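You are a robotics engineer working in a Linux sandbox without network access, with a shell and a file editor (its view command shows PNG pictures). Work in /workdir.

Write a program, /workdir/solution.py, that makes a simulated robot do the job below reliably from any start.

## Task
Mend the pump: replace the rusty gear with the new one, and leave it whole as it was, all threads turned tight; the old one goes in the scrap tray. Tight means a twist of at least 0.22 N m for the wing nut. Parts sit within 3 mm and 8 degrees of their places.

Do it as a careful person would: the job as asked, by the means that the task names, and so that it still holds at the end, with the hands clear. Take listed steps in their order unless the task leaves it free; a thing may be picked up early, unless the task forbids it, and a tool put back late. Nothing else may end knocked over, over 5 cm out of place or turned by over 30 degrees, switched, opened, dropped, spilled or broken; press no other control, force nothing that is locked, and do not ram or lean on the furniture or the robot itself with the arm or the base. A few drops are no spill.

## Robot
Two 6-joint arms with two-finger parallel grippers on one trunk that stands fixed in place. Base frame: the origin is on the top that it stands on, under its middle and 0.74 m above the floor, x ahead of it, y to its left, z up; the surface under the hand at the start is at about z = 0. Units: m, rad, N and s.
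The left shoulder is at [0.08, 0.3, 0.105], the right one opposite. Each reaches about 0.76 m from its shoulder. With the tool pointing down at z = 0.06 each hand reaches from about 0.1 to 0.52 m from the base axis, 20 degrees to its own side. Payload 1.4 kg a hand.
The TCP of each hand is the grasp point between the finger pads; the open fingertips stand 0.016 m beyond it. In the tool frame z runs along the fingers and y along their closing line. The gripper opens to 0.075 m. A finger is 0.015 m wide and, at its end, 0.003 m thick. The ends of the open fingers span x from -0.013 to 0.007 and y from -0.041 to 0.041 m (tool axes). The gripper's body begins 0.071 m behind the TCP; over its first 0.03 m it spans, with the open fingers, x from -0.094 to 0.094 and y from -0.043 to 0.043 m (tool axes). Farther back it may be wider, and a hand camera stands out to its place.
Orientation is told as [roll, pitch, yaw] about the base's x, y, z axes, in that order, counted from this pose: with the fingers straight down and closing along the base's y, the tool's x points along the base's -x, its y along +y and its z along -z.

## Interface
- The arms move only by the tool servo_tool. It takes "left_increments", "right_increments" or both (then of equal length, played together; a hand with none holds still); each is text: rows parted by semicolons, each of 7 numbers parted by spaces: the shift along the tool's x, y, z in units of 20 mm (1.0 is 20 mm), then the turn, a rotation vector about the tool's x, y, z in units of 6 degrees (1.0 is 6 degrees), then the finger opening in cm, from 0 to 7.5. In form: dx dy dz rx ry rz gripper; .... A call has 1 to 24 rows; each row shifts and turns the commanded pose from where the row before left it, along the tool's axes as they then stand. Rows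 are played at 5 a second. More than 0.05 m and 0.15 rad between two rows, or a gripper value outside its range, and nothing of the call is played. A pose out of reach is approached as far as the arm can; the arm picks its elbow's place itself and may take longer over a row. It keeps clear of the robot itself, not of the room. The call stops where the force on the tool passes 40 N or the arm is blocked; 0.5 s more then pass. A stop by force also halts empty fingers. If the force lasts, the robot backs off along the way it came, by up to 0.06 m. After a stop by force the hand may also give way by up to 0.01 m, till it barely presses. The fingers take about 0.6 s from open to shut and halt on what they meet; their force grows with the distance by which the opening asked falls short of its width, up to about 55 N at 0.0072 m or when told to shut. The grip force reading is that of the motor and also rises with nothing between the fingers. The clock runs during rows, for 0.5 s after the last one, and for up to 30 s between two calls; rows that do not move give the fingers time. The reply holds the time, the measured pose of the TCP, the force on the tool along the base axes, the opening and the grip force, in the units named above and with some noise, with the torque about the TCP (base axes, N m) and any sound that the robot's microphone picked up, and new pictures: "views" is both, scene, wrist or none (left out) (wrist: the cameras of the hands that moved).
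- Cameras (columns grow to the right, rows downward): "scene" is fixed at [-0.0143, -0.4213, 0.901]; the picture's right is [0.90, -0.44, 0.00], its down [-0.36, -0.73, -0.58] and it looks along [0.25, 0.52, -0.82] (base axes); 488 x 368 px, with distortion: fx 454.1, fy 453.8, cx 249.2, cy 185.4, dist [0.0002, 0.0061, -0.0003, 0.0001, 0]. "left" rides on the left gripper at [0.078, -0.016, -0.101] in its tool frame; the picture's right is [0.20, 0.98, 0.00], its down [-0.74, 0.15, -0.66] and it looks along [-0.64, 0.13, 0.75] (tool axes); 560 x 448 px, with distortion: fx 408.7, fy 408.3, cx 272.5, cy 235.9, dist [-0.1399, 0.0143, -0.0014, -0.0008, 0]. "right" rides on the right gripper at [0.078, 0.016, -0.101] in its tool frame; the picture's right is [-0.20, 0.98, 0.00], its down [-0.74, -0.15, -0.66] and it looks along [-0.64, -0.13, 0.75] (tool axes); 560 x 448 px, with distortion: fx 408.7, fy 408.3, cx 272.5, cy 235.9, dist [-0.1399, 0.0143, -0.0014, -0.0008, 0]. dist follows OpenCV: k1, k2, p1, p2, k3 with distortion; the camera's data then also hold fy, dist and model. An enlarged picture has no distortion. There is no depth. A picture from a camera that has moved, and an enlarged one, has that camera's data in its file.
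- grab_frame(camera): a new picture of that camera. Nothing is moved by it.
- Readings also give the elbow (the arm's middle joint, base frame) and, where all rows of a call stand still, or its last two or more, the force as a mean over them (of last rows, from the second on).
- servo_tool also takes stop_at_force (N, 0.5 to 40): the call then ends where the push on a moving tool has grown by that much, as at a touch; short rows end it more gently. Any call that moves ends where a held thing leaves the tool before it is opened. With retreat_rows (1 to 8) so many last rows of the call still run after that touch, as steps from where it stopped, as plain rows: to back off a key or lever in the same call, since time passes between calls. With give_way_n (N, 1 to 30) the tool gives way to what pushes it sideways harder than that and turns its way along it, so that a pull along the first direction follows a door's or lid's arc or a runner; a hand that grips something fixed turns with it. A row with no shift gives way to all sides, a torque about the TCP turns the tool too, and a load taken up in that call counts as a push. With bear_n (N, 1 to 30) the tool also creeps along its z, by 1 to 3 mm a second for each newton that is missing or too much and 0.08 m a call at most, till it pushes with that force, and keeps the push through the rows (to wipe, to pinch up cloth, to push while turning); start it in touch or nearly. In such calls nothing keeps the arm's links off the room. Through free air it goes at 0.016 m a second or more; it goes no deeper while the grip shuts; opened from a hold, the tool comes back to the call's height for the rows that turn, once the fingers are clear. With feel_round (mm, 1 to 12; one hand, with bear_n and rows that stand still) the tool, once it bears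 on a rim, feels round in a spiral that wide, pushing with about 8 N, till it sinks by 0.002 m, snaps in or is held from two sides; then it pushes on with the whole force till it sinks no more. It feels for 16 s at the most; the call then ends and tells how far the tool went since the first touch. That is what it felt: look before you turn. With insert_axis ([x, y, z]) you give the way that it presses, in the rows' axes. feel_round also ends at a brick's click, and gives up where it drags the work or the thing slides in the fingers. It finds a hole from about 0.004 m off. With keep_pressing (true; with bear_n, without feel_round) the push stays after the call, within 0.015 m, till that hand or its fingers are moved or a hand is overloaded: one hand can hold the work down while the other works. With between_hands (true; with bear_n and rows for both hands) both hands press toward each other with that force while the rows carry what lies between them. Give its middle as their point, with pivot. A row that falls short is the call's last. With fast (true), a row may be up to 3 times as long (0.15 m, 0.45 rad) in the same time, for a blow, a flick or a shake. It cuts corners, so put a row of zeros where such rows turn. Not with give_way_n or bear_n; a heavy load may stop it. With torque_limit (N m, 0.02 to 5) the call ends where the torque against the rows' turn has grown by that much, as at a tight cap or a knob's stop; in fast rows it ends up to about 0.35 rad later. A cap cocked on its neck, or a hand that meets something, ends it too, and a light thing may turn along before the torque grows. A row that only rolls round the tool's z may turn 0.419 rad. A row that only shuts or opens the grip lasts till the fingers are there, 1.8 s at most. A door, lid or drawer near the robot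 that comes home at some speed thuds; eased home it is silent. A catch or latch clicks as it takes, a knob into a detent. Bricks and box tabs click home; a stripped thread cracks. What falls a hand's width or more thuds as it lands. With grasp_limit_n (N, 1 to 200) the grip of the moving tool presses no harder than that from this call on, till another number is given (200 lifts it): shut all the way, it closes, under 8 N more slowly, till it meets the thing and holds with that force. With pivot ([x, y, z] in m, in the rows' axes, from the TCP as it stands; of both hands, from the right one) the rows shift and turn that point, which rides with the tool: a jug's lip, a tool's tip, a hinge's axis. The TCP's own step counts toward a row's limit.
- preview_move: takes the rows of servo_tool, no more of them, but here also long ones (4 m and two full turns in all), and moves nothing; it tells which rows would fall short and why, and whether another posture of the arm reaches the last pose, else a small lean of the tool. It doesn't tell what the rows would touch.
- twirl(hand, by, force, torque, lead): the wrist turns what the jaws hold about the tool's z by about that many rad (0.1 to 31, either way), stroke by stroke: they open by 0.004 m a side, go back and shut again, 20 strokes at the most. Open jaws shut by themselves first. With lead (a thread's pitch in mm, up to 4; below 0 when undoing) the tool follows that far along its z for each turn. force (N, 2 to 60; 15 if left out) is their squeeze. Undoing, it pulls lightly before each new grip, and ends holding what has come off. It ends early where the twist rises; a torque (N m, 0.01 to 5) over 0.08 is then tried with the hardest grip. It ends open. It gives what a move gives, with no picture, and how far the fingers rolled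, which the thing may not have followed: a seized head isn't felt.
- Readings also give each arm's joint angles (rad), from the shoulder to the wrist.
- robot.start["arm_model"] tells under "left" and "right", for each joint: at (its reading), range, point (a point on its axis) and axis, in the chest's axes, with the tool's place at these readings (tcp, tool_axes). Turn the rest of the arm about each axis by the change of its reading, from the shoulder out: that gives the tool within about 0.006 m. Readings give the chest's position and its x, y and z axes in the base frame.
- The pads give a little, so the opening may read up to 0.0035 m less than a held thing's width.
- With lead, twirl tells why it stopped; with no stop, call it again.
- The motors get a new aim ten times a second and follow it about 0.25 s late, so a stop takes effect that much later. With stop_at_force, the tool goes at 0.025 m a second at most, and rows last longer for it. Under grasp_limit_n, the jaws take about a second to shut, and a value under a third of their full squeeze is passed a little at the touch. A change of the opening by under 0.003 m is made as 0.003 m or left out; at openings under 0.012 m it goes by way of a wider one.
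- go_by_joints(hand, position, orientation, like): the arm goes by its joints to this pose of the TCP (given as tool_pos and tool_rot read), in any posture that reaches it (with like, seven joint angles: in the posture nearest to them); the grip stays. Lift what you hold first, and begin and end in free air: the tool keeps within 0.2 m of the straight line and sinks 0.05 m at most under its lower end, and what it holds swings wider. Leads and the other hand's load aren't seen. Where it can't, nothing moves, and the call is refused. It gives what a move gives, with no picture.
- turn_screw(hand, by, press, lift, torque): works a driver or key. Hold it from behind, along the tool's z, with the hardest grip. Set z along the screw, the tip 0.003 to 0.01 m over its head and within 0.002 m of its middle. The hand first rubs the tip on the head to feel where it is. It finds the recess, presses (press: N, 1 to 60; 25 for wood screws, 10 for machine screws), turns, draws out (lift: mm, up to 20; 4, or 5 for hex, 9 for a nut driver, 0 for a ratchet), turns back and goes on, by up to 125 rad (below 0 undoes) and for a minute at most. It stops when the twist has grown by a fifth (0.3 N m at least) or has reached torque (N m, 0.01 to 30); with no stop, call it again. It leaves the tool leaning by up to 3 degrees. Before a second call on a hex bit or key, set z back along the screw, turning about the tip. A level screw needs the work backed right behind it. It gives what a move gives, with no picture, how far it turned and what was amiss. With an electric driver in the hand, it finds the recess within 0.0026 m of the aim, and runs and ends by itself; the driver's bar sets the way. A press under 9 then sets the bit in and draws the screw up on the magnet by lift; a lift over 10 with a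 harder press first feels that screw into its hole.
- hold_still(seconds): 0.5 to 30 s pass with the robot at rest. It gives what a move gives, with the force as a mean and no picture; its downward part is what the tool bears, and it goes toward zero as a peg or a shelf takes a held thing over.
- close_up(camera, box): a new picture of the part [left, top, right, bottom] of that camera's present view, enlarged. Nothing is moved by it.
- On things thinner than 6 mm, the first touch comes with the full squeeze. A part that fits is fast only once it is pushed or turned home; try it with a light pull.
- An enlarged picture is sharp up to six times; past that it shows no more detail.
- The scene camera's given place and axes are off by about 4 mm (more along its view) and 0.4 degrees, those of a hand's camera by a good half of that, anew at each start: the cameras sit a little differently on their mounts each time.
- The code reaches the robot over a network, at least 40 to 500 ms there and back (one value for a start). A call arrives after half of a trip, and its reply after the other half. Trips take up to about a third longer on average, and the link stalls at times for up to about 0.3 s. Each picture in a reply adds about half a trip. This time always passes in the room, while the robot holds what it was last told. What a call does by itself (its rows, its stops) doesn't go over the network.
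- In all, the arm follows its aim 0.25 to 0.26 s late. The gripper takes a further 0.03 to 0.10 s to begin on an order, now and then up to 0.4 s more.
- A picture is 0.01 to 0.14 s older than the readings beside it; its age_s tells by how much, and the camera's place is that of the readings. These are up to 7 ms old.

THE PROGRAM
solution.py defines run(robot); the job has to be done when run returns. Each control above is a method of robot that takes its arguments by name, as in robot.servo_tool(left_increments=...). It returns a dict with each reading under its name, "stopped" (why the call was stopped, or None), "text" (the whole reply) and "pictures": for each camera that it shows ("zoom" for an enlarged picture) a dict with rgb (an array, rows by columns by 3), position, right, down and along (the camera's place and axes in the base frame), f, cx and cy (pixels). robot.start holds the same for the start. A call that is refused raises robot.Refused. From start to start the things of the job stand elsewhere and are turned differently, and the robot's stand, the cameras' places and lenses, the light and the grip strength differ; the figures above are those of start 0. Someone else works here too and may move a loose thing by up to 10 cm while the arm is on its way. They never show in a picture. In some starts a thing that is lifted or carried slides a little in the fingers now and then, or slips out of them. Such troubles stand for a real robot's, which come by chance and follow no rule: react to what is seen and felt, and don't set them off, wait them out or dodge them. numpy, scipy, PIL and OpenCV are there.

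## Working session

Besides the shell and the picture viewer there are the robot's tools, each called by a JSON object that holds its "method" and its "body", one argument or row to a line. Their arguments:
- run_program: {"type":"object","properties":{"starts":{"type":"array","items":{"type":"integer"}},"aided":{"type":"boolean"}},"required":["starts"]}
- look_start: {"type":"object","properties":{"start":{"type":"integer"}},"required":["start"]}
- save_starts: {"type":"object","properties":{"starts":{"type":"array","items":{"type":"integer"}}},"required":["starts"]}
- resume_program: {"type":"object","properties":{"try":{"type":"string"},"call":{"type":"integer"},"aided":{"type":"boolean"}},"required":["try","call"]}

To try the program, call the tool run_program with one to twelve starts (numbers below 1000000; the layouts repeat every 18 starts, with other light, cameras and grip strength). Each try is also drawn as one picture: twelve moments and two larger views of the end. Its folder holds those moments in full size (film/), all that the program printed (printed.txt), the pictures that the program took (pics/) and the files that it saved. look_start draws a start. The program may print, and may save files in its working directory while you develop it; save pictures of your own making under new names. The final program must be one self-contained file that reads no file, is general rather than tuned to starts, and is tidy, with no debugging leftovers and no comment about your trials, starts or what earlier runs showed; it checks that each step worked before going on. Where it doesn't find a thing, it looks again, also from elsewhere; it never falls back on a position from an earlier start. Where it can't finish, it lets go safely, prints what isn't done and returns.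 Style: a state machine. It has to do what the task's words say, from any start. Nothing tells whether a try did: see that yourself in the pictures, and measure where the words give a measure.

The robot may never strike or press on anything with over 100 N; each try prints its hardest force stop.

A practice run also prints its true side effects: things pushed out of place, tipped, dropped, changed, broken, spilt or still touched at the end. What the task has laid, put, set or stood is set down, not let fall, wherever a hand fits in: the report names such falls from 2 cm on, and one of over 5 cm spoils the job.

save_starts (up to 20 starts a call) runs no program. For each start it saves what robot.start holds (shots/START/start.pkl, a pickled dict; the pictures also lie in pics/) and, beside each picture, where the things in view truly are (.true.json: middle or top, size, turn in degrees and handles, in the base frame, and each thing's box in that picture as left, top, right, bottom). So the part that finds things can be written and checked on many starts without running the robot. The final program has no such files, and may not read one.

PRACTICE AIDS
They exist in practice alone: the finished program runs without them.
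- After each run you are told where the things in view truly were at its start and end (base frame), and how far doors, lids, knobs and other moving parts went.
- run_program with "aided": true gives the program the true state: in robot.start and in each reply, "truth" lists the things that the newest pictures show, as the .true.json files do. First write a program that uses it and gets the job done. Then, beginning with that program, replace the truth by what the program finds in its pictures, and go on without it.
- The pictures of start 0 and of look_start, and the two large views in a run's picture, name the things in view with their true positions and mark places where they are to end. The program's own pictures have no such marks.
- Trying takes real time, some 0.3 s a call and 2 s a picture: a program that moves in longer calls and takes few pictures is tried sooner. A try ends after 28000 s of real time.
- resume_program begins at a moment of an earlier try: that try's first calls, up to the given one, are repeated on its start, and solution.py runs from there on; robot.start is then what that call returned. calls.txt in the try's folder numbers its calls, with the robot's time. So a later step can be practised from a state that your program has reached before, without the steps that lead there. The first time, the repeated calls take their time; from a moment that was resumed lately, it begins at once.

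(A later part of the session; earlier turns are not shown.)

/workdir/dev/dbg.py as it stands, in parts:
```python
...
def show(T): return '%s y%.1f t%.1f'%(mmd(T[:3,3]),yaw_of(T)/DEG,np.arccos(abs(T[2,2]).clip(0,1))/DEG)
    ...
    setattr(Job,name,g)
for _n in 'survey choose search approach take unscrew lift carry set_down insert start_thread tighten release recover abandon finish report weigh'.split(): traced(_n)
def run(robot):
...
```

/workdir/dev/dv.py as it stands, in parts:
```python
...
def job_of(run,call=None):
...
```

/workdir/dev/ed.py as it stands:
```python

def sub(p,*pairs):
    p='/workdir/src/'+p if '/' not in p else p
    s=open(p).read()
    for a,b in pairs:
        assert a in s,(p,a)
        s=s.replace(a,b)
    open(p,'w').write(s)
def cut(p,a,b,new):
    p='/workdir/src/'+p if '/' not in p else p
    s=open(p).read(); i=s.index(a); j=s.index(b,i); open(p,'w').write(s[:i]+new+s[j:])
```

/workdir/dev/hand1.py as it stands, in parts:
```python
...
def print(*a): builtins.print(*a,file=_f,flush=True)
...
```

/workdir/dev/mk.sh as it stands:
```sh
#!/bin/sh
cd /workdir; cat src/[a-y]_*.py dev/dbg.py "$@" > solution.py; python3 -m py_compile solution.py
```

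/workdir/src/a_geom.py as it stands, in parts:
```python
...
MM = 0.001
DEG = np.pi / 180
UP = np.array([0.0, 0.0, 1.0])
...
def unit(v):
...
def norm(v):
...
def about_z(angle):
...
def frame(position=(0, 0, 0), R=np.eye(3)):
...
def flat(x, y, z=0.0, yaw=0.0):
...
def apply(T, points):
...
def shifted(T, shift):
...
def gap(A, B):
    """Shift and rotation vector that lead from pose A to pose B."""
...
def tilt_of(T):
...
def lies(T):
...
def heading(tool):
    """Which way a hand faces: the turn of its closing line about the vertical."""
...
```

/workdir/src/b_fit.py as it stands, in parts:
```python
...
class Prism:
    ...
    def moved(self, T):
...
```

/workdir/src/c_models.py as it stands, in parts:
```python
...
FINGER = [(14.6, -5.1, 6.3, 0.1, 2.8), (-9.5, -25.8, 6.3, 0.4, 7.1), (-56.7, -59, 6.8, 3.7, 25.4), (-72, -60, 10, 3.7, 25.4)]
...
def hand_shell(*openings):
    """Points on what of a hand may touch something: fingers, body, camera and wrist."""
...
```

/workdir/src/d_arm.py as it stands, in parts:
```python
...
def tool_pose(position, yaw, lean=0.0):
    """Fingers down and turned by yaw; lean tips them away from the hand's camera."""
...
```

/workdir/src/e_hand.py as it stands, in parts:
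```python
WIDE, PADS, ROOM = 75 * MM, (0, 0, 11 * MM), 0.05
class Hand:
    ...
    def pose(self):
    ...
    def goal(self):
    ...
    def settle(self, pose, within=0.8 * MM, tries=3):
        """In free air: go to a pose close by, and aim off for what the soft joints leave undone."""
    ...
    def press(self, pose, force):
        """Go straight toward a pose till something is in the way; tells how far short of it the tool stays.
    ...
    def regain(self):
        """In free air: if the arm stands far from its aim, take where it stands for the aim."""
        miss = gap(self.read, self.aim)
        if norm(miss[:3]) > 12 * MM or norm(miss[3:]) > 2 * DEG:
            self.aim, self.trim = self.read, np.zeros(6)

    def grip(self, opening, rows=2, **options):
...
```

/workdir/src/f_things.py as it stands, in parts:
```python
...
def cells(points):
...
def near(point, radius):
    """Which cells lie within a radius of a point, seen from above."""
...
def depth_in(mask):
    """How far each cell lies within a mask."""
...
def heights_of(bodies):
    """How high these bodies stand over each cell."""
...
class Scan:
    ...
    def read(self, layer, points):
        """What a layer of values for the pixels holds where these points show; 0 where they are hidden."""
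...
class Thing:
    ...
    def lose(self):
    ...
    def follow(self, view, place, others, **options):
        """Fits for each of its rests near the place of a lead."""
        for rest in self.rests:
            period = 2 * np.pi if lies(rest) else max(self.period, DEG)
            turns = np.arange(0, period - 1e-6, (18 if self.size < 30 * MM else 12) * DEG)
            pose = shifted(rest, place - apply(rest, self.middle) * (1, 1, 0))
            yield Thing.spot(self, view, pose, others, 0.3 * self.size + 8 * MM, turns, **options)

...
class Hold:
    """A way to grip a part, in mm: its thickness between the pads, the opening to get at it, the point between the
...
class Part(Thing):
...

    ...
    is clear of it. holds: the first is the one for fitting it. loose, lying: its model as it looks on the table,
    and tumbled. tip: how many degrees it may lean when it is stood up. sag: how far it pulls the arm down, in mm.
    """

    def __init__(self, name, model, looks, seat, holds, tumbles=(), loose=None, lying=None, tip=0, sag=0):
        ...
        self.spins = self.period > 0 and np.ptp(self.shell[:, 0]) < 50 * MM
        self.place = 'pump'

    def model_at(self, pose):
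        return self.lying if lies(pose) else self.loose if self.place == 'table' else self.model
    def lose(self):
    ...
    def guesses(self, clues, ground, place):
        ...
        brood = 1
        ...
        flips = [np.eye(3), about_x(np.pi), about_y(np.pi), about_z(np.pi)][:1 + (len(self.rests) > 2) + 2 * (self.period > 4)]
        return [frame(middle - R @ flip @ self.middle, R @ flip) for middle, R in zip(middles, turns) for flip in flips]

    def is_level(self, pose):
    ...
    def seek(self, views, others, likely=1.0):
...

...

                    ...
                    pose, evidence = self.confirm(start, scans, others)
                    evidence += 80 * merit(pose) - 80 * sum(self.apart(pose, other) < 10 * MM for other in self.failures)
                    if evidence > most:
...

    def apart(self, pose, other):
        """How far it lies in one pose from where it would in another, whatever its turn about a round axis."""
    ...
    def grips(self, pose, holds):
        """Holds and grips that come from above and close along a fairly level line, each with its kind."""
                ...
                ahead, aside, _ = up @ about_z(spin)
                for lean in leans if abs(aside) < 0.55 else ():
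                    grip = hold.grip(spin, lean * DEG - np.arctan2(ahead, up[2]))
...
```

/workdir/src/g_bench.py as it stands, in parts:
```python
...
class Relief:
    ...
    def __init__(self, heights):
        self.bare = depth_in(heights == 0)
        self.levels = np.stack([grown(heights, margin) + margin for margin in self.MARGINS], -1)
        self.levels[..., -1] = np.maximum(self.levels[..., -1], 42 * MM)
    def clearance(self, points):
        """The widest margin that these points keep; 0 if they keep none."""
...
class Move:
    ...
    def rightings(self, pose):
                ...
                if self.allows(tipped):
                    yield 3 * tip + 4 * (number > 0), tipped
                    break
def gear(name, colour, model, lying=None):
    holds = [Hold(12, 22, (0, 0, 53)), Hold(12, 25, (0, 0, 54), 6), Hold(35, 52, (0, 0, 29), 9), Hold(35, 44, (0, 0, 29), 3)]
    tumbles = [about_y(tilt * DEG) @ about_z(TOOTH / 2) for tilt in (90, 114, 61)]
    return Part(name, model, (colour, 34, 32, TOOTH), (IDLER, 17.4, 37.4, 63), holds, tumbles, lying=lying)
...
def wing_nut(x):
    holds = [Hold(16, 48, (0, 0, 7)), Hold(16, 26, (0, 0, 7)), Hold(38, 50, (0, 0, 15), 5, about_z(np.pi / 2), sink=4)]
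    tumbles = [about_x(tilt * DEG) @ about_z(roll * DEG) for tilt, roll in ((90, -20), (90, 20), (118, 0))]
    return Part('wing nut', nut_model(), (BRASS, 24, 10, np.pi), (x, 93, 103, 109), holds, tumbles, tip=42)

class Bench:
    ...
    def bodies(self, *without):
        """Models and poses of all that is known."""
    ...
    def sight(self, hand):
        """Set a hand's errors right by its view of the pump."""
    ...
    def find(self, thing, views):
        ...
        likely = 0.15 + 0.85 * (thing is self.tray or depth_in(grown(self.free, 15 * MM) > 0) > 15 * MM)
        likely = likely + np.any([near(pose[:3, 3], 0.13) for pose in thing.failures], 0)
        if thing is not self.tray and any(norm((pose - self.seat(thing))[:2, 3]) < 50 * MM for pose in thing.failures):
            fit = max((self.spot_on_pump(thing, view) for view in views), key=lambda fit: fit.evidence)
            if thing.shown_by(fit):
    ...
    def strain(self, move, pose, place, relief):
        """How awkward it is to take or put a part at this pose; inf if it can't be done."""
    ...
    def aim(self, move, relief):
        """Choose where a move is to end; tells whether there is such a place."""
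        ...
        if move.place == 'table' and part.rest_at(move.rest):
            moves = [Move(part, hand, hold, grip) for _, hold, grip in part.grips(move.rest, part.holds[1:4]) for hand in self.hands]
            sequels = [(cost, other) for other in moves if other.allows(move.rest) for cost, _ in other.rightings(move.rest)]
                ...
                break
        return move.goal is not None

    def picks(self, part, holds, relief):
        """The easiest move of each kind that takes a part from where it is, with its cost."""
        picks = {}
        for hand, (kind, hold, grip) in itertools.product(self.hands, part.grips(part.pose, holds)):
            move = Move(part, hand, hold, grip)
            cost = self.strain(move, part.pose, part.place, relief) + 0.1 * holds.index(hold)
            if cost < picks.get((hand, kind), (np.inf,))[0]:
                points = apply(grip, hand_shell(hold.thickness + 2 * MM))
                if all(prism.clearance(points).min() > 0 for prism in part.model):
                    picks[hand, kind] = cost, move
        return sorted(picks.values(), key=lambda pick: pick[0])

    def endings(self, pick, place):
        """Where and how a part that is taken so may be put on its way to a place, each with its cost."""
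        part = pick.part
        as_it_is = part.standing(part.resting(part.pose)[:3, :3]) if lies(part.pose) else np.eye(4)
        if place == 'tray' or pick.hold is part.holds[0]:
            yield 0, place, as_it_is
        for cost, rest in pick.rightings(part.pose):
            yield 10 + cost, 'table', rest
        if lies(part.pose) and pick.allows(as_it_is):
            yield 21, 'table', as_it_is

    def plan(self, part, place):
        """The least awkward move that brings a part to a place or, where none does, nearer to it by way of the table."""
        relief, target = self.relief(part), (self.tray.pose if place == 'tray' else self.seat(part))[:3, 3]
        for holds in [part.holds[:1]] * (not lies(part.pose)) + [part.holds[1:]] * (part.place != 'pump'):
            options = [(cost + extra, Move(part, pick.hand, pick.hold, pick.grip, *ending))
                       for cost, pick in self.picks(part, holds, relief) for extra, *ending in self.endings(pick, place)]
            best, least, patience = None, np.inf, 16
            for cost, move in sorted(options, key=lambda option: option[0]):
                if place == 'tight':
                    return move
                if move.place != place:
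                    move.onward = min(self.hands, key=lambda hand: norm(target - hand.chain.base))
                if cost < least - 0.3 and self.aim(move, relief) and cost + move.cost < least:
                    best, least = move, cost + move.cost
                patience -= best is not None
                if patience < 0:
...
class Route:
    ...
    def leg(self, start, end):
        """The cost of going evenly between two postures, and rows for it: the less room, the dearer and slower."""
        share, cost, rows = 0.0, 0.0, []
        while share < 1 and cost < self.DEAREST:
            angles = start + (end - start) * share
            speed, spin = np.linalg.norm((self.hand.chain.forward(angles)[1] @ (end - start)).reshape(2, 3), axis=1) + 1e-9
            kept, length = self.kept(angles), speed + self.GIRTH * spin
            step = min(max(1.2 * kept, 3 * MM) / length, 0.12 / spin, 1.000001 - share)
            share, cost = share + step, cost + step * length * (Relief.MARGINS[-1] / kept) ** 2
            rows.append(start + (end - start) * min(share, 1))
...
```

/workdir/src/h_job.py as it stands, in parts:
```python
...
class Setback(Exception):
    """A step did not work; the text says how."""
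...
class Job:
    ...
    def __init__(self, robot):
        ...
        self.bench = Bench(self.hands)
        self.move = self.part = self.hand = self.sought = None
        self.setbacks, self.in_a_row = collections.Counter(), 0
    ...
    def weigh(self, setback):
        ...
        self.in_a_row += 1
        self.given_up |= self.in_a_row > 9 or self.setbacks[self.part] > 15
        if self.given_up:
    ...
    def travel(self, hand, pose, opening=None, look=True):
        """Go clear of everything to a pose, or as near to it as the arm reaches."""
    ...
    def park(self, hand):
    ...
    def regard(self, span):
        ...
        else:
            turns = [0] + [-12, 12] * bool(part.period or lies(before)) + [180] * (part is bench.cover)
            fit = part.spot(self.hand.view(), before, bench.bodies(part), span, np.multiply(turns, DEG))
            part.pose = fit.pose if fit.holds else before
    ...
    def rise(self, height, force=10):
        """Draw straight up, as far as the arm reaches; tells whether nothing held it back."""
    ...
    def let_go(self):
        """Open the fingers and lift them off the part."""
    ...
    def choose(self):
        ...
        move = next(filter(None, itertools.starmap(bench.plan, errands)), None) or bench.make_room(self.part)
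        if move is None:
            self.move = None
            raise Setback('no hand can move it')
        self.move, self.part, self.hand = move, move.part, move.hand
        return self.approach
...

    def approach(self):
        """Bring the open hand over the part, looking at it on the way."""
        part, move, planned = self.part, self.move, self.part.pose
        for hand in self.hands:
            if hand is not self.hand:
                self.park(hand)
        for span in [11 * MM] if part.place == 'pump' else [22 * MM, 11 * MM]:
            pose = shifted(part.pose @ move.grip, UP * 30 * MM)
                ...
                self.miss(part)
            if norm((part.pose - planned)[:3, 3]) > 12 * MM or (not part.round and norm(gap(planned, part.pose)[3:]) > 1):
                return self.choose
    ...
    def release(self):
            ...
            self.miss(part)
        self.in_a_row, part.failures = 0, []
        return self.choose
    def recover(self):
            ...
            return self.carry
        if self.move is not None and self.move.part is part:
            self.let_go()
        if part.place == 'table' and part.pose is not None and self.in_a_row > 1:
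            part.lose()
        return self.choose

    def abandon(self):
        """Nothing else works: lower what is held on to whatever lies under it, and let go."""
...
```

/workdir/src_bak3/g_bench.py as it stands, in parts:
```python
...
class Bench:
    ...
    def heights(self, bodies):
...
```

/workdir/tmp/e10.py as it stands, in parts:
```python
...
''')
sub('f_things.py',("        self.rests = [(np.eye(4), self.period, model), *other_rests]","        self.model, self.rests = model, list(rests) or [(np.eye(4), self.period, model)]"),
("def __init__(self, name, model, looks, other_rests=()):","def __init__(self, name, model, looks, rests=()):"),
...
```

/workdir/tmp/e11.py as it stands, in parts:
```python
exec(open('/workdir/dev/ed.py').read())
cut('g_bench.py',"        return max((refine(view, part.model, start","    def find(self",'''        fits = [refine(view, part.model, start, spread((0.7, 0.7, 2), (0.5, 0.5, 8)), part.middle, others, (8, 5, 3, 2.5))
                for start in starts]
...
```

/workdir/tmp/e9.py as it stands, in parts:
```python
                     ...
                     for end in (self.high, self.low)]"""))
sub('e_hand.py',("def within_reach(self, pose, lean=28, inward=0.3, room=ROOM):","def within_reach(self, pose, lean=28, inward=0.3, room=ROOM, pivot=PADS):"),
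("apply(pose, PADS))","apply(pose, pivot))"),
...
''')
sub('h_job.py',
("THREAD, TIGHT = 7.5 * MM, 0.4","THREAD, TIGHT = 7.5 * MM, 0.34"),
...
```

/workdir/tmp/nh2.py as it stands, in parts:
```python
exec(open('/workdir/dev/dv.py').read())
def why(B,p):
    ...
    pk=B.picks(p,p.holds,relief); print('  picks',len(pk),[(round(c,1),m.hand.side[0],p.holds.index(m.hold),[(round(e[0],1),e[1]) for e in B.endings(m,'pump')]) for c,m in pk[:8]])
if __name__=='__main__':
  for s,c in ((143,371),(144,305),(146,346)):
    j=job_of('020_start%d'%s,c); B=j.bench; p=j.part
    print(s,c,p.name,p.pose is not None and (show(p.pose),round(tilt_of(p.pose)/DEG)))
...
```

```bash
cd /workdir; rm -rf src_bak5; cp -r src src_bak5; cat > tmp/e1.py <<'E'
exec(open('/workdir/dev/ed.py').read())
sub('e_hand.py',("""        \"\"\"In free air: if the arm stands far from its aim, take where it stands for the aim.\"\"\"
        miss = gap(self.read, self.aim)
        if norm(miss[:3]) > 12 * MM or norm(miss[3:]) > 2 * DEG:
            self.aim, self.trim = self.read, np.zeros(6)
""","""        \"\"\"In free air: if the arm stands far from its aim or its goal, take where it stands for the aim.\"\"\"
        miss = gap(self.read, self.aim)
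        if norm(miss[:3]) > 12 * MM or norm(miss[3:]) > 2 * DEG or norm(gap(self.pose, self.goal)[:3]) > 9 * MM:
            self.aim, self.trim = self.read, np.r_[UP * self.sag, 0, 0, 0]
"""))
sub('f_things.py',("""        for rest in self.rests:
            period =""","""        for rest in (rest for rest in self.rests if rest[2, 2] > -0.9):
            period ="""),
("Fits for each of its rests near the place of a lead.","Fits near the place of a lead, for each of its rests that is not upside down."),
("- 80 * sum(self.apart(pose, other) < 10 * MM for other in self.failures)","- 70 * sum(self.apart(pose, other) < 10 * MM for other in self.failures)"),
("""tip: how many degrees it may lean when it is stood up. sag: how far it pulls the arm down, in mm.
""","""tip: how many degrees it may lean when it is stood up. sag: how far it pulls the arm down, in mm.
    foiled: the tool's poses with which it could not be taken since it was last moved.
"""),
("""        self.place = 'pump'

    def model_at""","""        self.place, self.foiled = 'pump', []

    def model_at"""),
("if abs(aside) < 0.55 else ()","if abs(aside) < (0.2 if hold.sink else 0.55) else ()"))
sub('g_bench.py',("for tilt in (90, 114, 61)]","for tilt in (90, 114, 61, 180)]"),
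("""    holds = [Hold(16, 48, (0, 0, 7)), Hold(16, 26, (0, 0, 7)), Hold(38, 50, (0, 0, 15), 5, about_z(np.pi / 2), sink=4)]
""","""    holds = [Hold(16, 48, (0, 0, 7)), Hold(16, 26, (0, 0, 7)),
             *(Hold(37.5, 50, (0, 0, 15.5), 5, about_z(yaw * DEG), sink=4) for yaw in (70, 90, 110))]
"""),
("part.grips(move.rest, part.holds[1:4])","part.grips(move.rest, part.holds[1:5])"),
("""        self.bare = depth_in(heights == 0)
""","""        self.heights, self.bare = heights, depth_in(heights == 0)
"""),
("""        likely = likely + np.any([near(pose[:3, 3], 0.13) for pose in thing.failures], 0)
""","""        likely = likely + np.any([near(pose[:3, 3], 0.13) for pose in thing.failures], 0)
        likely = likely * (heights_of(self.bodies(self.pump, self.tray, *self.parts)) < 20 * MM)
"""),
("""            cost = self.strain(move, part.pose, part.place, relief) + 0.1 * holds.index(hold)
""","""            cost = self.strain(move, part.pose, part.place, relief) + 0.1 * holds.index(hold)
            cost += 3 * sum(norm(gap(part.pose @ grip, tool)[3:]) < 20 * DEG for tool in part.foiled)
"""),
("""                    return move
        return None


class Route:""","""                    return move
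        return None

    def shoves(self, part, relief):
        \"\"\"Where to set the fingertips and how to move them so that a loose part gains room, each with that gain.\"\"\"
        points = apply(part.pose, part.shell)
        floor = max(points[:, 2].min(), 0)

        def room(shift):
            return np.minimum(relief.bare[cells(points + shift)], 60 * MM).mean()

        def jammed(shift):
            return (relief.heights[cells(points + shift)] > points[:, 2] + 2 * MM).mean()

        for yaw, length in itertools.product(np.arange(0, 360, 15) * DEG, (40 * MM, 90 * MM)):
            R = about_z(yaw)
            way, (along, across, _) = R[:, 0] * length, (points[points[:, 2] < floor + 16 * MM] @ R).T
            if max(jammed(way * share) for share in np.linspace(0.1, 1, 10)) <= jammed(0) + 0.02:
                for share in (0.5, 0.3, 0.7):
                    aside = across.min() + share * np.ptp(across)
                    back = along[np.abs(across - aside) < 7 * MM].min(initial=along.max())
                    yield room(way) - room(0) - 0.04 * length - 0.02 * abs(share - 0.5), R @ (back - 12 * MM, aside, floor), way

    def plan_shove(self, part):
        \"\"\"A hand, its pose and its way for pushing a loose part to where it has more room; None if there is none.\"\"\"
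        relief, whole, shut, best, most = self.relief(part), self.relief(), hand_shell(0.0), None, -np.inf
        for gain, place, way in sorted(self.shoves(part, relief), key=lambda shove: -shove[0]):
            if gain < max(most, 0):
                break
            for hand, yaw, lean in itertools.product(self.hands, np.arange(0, 360, 30) * DEG, np.array([0, 18, -18, 34]) * DEG):
                start = tool_pose(place + UP * (3 + 6 * abs(np.sin(lean))) * MM, yaw, lean) @ flat(0, 0, -FINGER[0][0] * MM)
                room = hand.room(start, shifted(start, way), shifted(start, UP * 30 * MM))
                merit, points = gain - (0.3 / max(room, ROOM) + 4 * abs(lean)) * MM, apply(start, shut)
                if room > ROOM and merit > most and whole.clearance(points) and all(
                        relief.clearance(points + way * share) for share in np.linspace(0.1, 1, 10)):
                    best, most = (hand, start, way), merit
        return best


class Route:"""),
("""the less room, the dearer and slower.\"\"\"
        share, cost, rows = 0.0, 0.0, []
""","""the less room, the dearer and slower.

        A hand that has no room at the start may go some way before it gets any.
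        \"\"\"
        share, cost, rows, trapped = 0.0, 0.0, [], True
"""),
("""            step = min(max(1.2 * kept, 3 * MM) / length, 0.12 / spin, 1.000001 - share)
""","""            trapped &= kept < MM
            kept = 1.2 * MM if trapped else kept
            step = min(max(1.2 * kept, 3 * MM) / length, 0.12 / max(spin, np.abs(end - start).max()), 1.000001 - share)
"""))
sub('h_job.py',("""            turns = [0] + [-12, 12] * bool(part.period or lies(before)) + [180] * (part is bench.cover)
""","""            reversible = lies(before) if part is bench.new else part is bench.cover and not lies(before)
            turns = [0] + [-12, 12] * bool(part.period or lies(before)) + [180] * (reversible and span > 10 * MM)
"""),
("(not part.round and norm(gap(planned, part.pose)[3:]) > 1)","((lies(planned) or not part.round) and norm(gap(planned, part.pose)[3:]) > 1)"),
("self.in_a_row > 9 or self.setbacks[self.part] > 15","self.in_a_row > 11 or self.setbacks[self.part] > 20"),
("""        if move is None:
            self.move = None
            raise Setback('no hand can move it')
""","""        if (move is None or len(self.part.foiled) > 2) and self.part.place == 'table':
            self.push = bench.plan_shove(self.part)
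            if self.push:
                self.move, self.hand = None, self.push[0]
                return self.shove
        if move is None:
            self.move = None
            raise Setback('no hand can move it')
"""),
("self.move = self.part = self.hand = self.sought = None","self.move = self.push = self.part = self.hand = self.sought = None"),
("""    def approach(self):
        \"\"\"Bring the open hand over the part, looking at it on the way.\"\"\"
        part, move, planned = self.part, self.move, self.part.pose
        for hand in self.hands:
            if hand is not self.hand:
                self.park(hand)
""","""    def shove(self):
        \"\"\"Push a part that can't be gripped where it lies out on to open table.\"\"\"
        part, (hand, start, way) = self.part, self.push
        self.park(*(other for other in self.hands if other is not hand))
        self.travel(hand, shifted(start, UP * 30 * MM), 0)
        self.sight()
        hand.settle(shifted(start, UP * 30 * MM), 1.5 * MM)
        if hand.press(start, 6) < 5 * MM:
            hand.settle(start, MM)
            part.pose = shifted(part.pose, way - unit(way) * hand.press(shifted(start, way), 9))
            hand.move(shifted(hand.goal, -unit(way) * 12 * MM))
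        self.rise(35 * MM)
        part.pose, part.foiled = shifted(part.pose, UP * 20 * MM), []
        part.lose()
        raise Setback('it had to be pushed')

    def approach(self):
        \"\"\"Bring the open hand over the part, looking at it on the way.\"\"\"
        part, move, planned = self.part, self.move, self.part.pose
        self.park(*(other for other in self.hands if other is not self.hand))
"""),
("self.in_a_row, part.failures = 0, []","self.in_a_row, part.failures, part.foiled = 0, [], []"),
("""        if self.move is not None and self.move.part is part:
            self.let_go()
        if part.place == 'table' and part.pose is not None and self.in_a_row > 1:
            part.lose()
""","""        if self.move is not None and self.move.part is part:
            self.let_go()
            if part.place == 'table' and part.pose is not None:
                part.foiled.append(part.pose @ self.move.grip)
        if part.place == 'table' and part.pose is not None and self.in_a_row % 2 == 0:
            part.lose()
"""))
E
python3 tmp/e1.py; sed -i "s/'survey choose search approach/'survey choose search shove approach/" dev/dbg.py
cat > tmp/nh3.py <<'E'
exec(open('/workdir/dev/dv.py').read())
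def fresh(j):
    B=Bench(j.hands); O=j.bench; B.free=O.free; B.mesh=O.mesh
    for a,b in zip((B.pump,B.tray,B.leaflet,*B.parts),(O.pump,O.tray,O.leaflet,*O.parts)):
        a.pose=b.pose
        if hasattr(b,'place'): a.place=b.place
    return B,B.parts[O.parts.index(j.part)]
def tell(B,p,place='pump'):
    t=time.time(); m=B.plan(p,place); t1=time.time(); s=B.plan_shove(p)
    print('  plan',m and (m.hand.side,p.holds.index(m.hold),m.place,round(tilt_of(m.goal)/DEG),show(m.goal)),'%.1fs'%(t1-t),'shove',s and (s[0].side,show(s[1]),round(heading(s[1])/DEG),round(180-tilt_of(s[1])/DEG),(s[2]*1e3).round()),'%.1fs'%(time.time()-t1))
    return m,s
if __name__=='__main__':
  for s,c in ((139,301),(140,204),(140,223),(141,453),(143,371),(144,305),(146,351)):
    B,p=fresh(job_of('020_start%d'%s,c))
    print(s,c,p.name,(show(p.pose),round(tilt_of(p.pose)/DEG)))
    for k in range(4):
        m,sh=tell(B,p,'tray' if p is B.old else 'pump')
        if m or not sh: break
        p.pose=shifted(p.pose,sh[2]-unit(sh[2])*6*MM)
E
OMP_NUM_THREADS=1 python3 tmp/nh3.py
```

```text
139 301 new gear ('(127 -176 23)', 89)
  plan None 0.5s shove ('right', '(74 -174 23)', 150, 0, array([35., 20.,  0.])) 1.3s
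  plan None 0.4s shove ('right', '(101 -108 23)', 0, 0, array([ 45., -78.,   0.])) 0.6s
  plan ('left', 1, 'table', 0, '(320 360 0)') 0.5s shove ('right', '(139 -183 23)', 120, 0, array([ 28., -28.,   0.])) 0.4s
140 204 rusty gear ('(18 140 13)', 88)
  plan None 0.2s shove ('left', '(17 194 18)', 150, 0, array([ 20., -35.,   0.])) 1.1s
  plan None 0.2s shove ('left', '(28 160 18)', -150, 0, array([ 28., -28.,   0.])) 0.6s
  plan None 0.3s shove None 0.2s
140 223 rusty gear ('(49 183 45)', 132)
  plan None 0.5s shove ('left', '(1 174 18)', 180, 0, array([ 87., -23.,   0.])) 1.4s
  plan ('left', 3, 'tray', 180, '(358 -215 67)') 0.4s shove None 0.5s
141 453 wing nut ('(231 -19 8)', 90)
  plan ('left', 4, 'table', 90, '(198 -10 8)') 2.3s shove ('right', '(259 -32 18)', -30, 0, array([-28.,  28.,   0.])) 0.3s
143 371 wing nut ('(231 126 8)', 85)
  plan None 0.1s shove ('left', '(223 111 19)', -150, 18, array([ 0., 90.,  0.])) 2.5s
  plan ('left', 4, 'table', 6, '(299 220 0)') 0.3s shove ('left', '(248 200 18)', 0, 0, array([-20.,  35.,   0.])) 0.5s
144 305 cover ('(102 59 25)', 180)
  plan None 0.2s shove ('left', '(127 16 18)', -60, 0, array([-45.,  78.,   0.])) 0.2s
  plan ('right', 1, 'table', 90, '(240 -53 75)') 3.8s shove None 0.1s
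146 351 cover ('(464 251 27)', 180)
  plan None 0.2s shove ('left', '(467 341 18)', 90, 0, array([-23., -87.,   0.])) 0.6s
  plan ('left', 4, 'table', 90, '(270 449 75)') 4.6s shove None 0.2s
```

```bash
cd /workdir; cat > tmp/e2.py <<'E'
exec(open('/workdir/dev/ed.py').read())
sub('f_things.py',("""        return [frame(middle - R @ flip @ self.middle, R @ flip) for middle, R in zip(middles, turns) for flip in flips]
""","""        return [self.unspun(frame(middle - R @ flip @ self.middle, R @ flip)) for middle, R in zip(middles, turns) for flip in flips]

    def unspun(self, pose):
        \"\"\"Of all the poses that look like this one, that which is most like one of its rests.\"\"\"
        twins = [pose @ flat(0, 0, 0, angle) for angle in np.arange(0, 2 * np.pi - 1e-6, self.period or 2 * DEG)]
        return max(twins, key=lambda twin: max(rest[2, :3] @ twin[2, :3] for rest in self.rests))
"""))
E
python3 tmp/e2.py; cat > tmp/nh4.py <<'E'
exec(open('/workdir/tmp/nh3.py').read().split("if __name__")[0])
B,p=fresh(job_of('020_start141',453))
for r in (1,2,3):
  for yaw in range(0,360,60):
    p.pose=flat(0.2,0.2,0,yaw*DEG)@p.rests[r]; t=time.time(); m=B.plan(p,'pump')
    tool=m and p.pose@m.grip
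    print(r,yaw,m and (m.hand.side,p.holds.index(m.hold),m.place,round(tilt_of(m.goal)/DEG),show(m.goal),'lean %.0f side %.0f -> lean %.0f'%(np.arcsin(tool[2,0])/DEG,np.arcsin(tool[2,1])/DEG,np.arcsin((m.goal@m.grip)[2,0])/DEG)),'%.1fs'%(time.time()-t))
E
OMP_NUM_THREADS=1 python3 tmp/nh4.py
```

```text
1 0 ('left', 4, 'table', 36, '(234 160 4)', 'lean 10 side -0 -> lean -44') 0.7s
1 60 None 0.1s
1 120 ('left', 4, 'table', 36, '(234 160 4)', 'lean 10 side -0 -> lean -44') 0.5s
1 180 ('left', 4, 'table', 42, '(217 134 5)', 'lean -10 side 0 -> lean 38') 0.8s
1 240 ('left', 4, 'table', 90, '(201 110 8)', 'lean 0 side 0 -> lean 0') 0.5s
1 300 ('left', 4, 'table', 12, '(238 160 1)', 'lean 34 side -0 -> lean -44') 1.0s
2 0 ('left', 2, 'table', 36, '(234 160 4)', 'lean 10 side -0 -> lean -44') 0.7s
2 60 None 0.1s
2 120 ('left', 2, 'table', 36, '(234 160 4)', 'lean 10 side -0 -> lean -44') 0.5s
2 180 ('left', 2, 'table', 42, '(217 134 5)', 'lean -10 side 0 -> lean 38') 0.8s
2 240 ('left', 2, 'table', 90, '(201 110 8)', 'lean 0 side 0 -> lean 0') 0.5s
2 300 ('left', 2, 'table', 12, '(238 160 1)', 'lean 34 side -0 -> lean -44') 1.0s
3 0 ('left', 3, 'table', 42, '(233 160 5)', 'lean 28 side -0 -> lean -48') 0.4s
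3 60 None 0.1s
3 120 ('left', 3, 'table', 118, '(200 129 11)', 'lean 0 side -0 -> lean 0') 3.5s
3 180 ('left', 3, 'table', 36, '(234 160 4)', 'lean 34 side -0 -> lean -48') 0.4s
3 240 ('left', 3, 'table', 118, '(222 131 11)', 'lean -0 side 0 -> lean -0') 0.3s
3 300 ('left', 3, 'table', 36, '(234 160 4)', 'lean 34 side -0 -> lean -48') 0.3s
```

```bash
cd /workdir; sed -i 's/yield 3 \* tip + 4/yield 6 * tip + 4/' src/g_bench.py; (OMP_NUM_THREADS=1 timeout 550 python3 tmp/pl3.py 0 2 6 13 | tail -12 | cut -c1-200) & (OMP_NUM_THREADS=1 timeout 550 python3 tmp/dr3.py 1 | tail -14| cut -c1-200); wait
```

```text
good 7 of 7 time 17.389528905714286 26.385167665999994
0 58s route 24s max 3.3 rows 843 
2 52s route 28s max 2.8 rows 828 new g>pu* | new g>pu*
6 33s route 20s max 2.2 rows 645 
13 34s route 20s max 1.8 rows 703 
```

```bash
cd /workdir; ./dev/mk.sh
```

```text
(no output)
```

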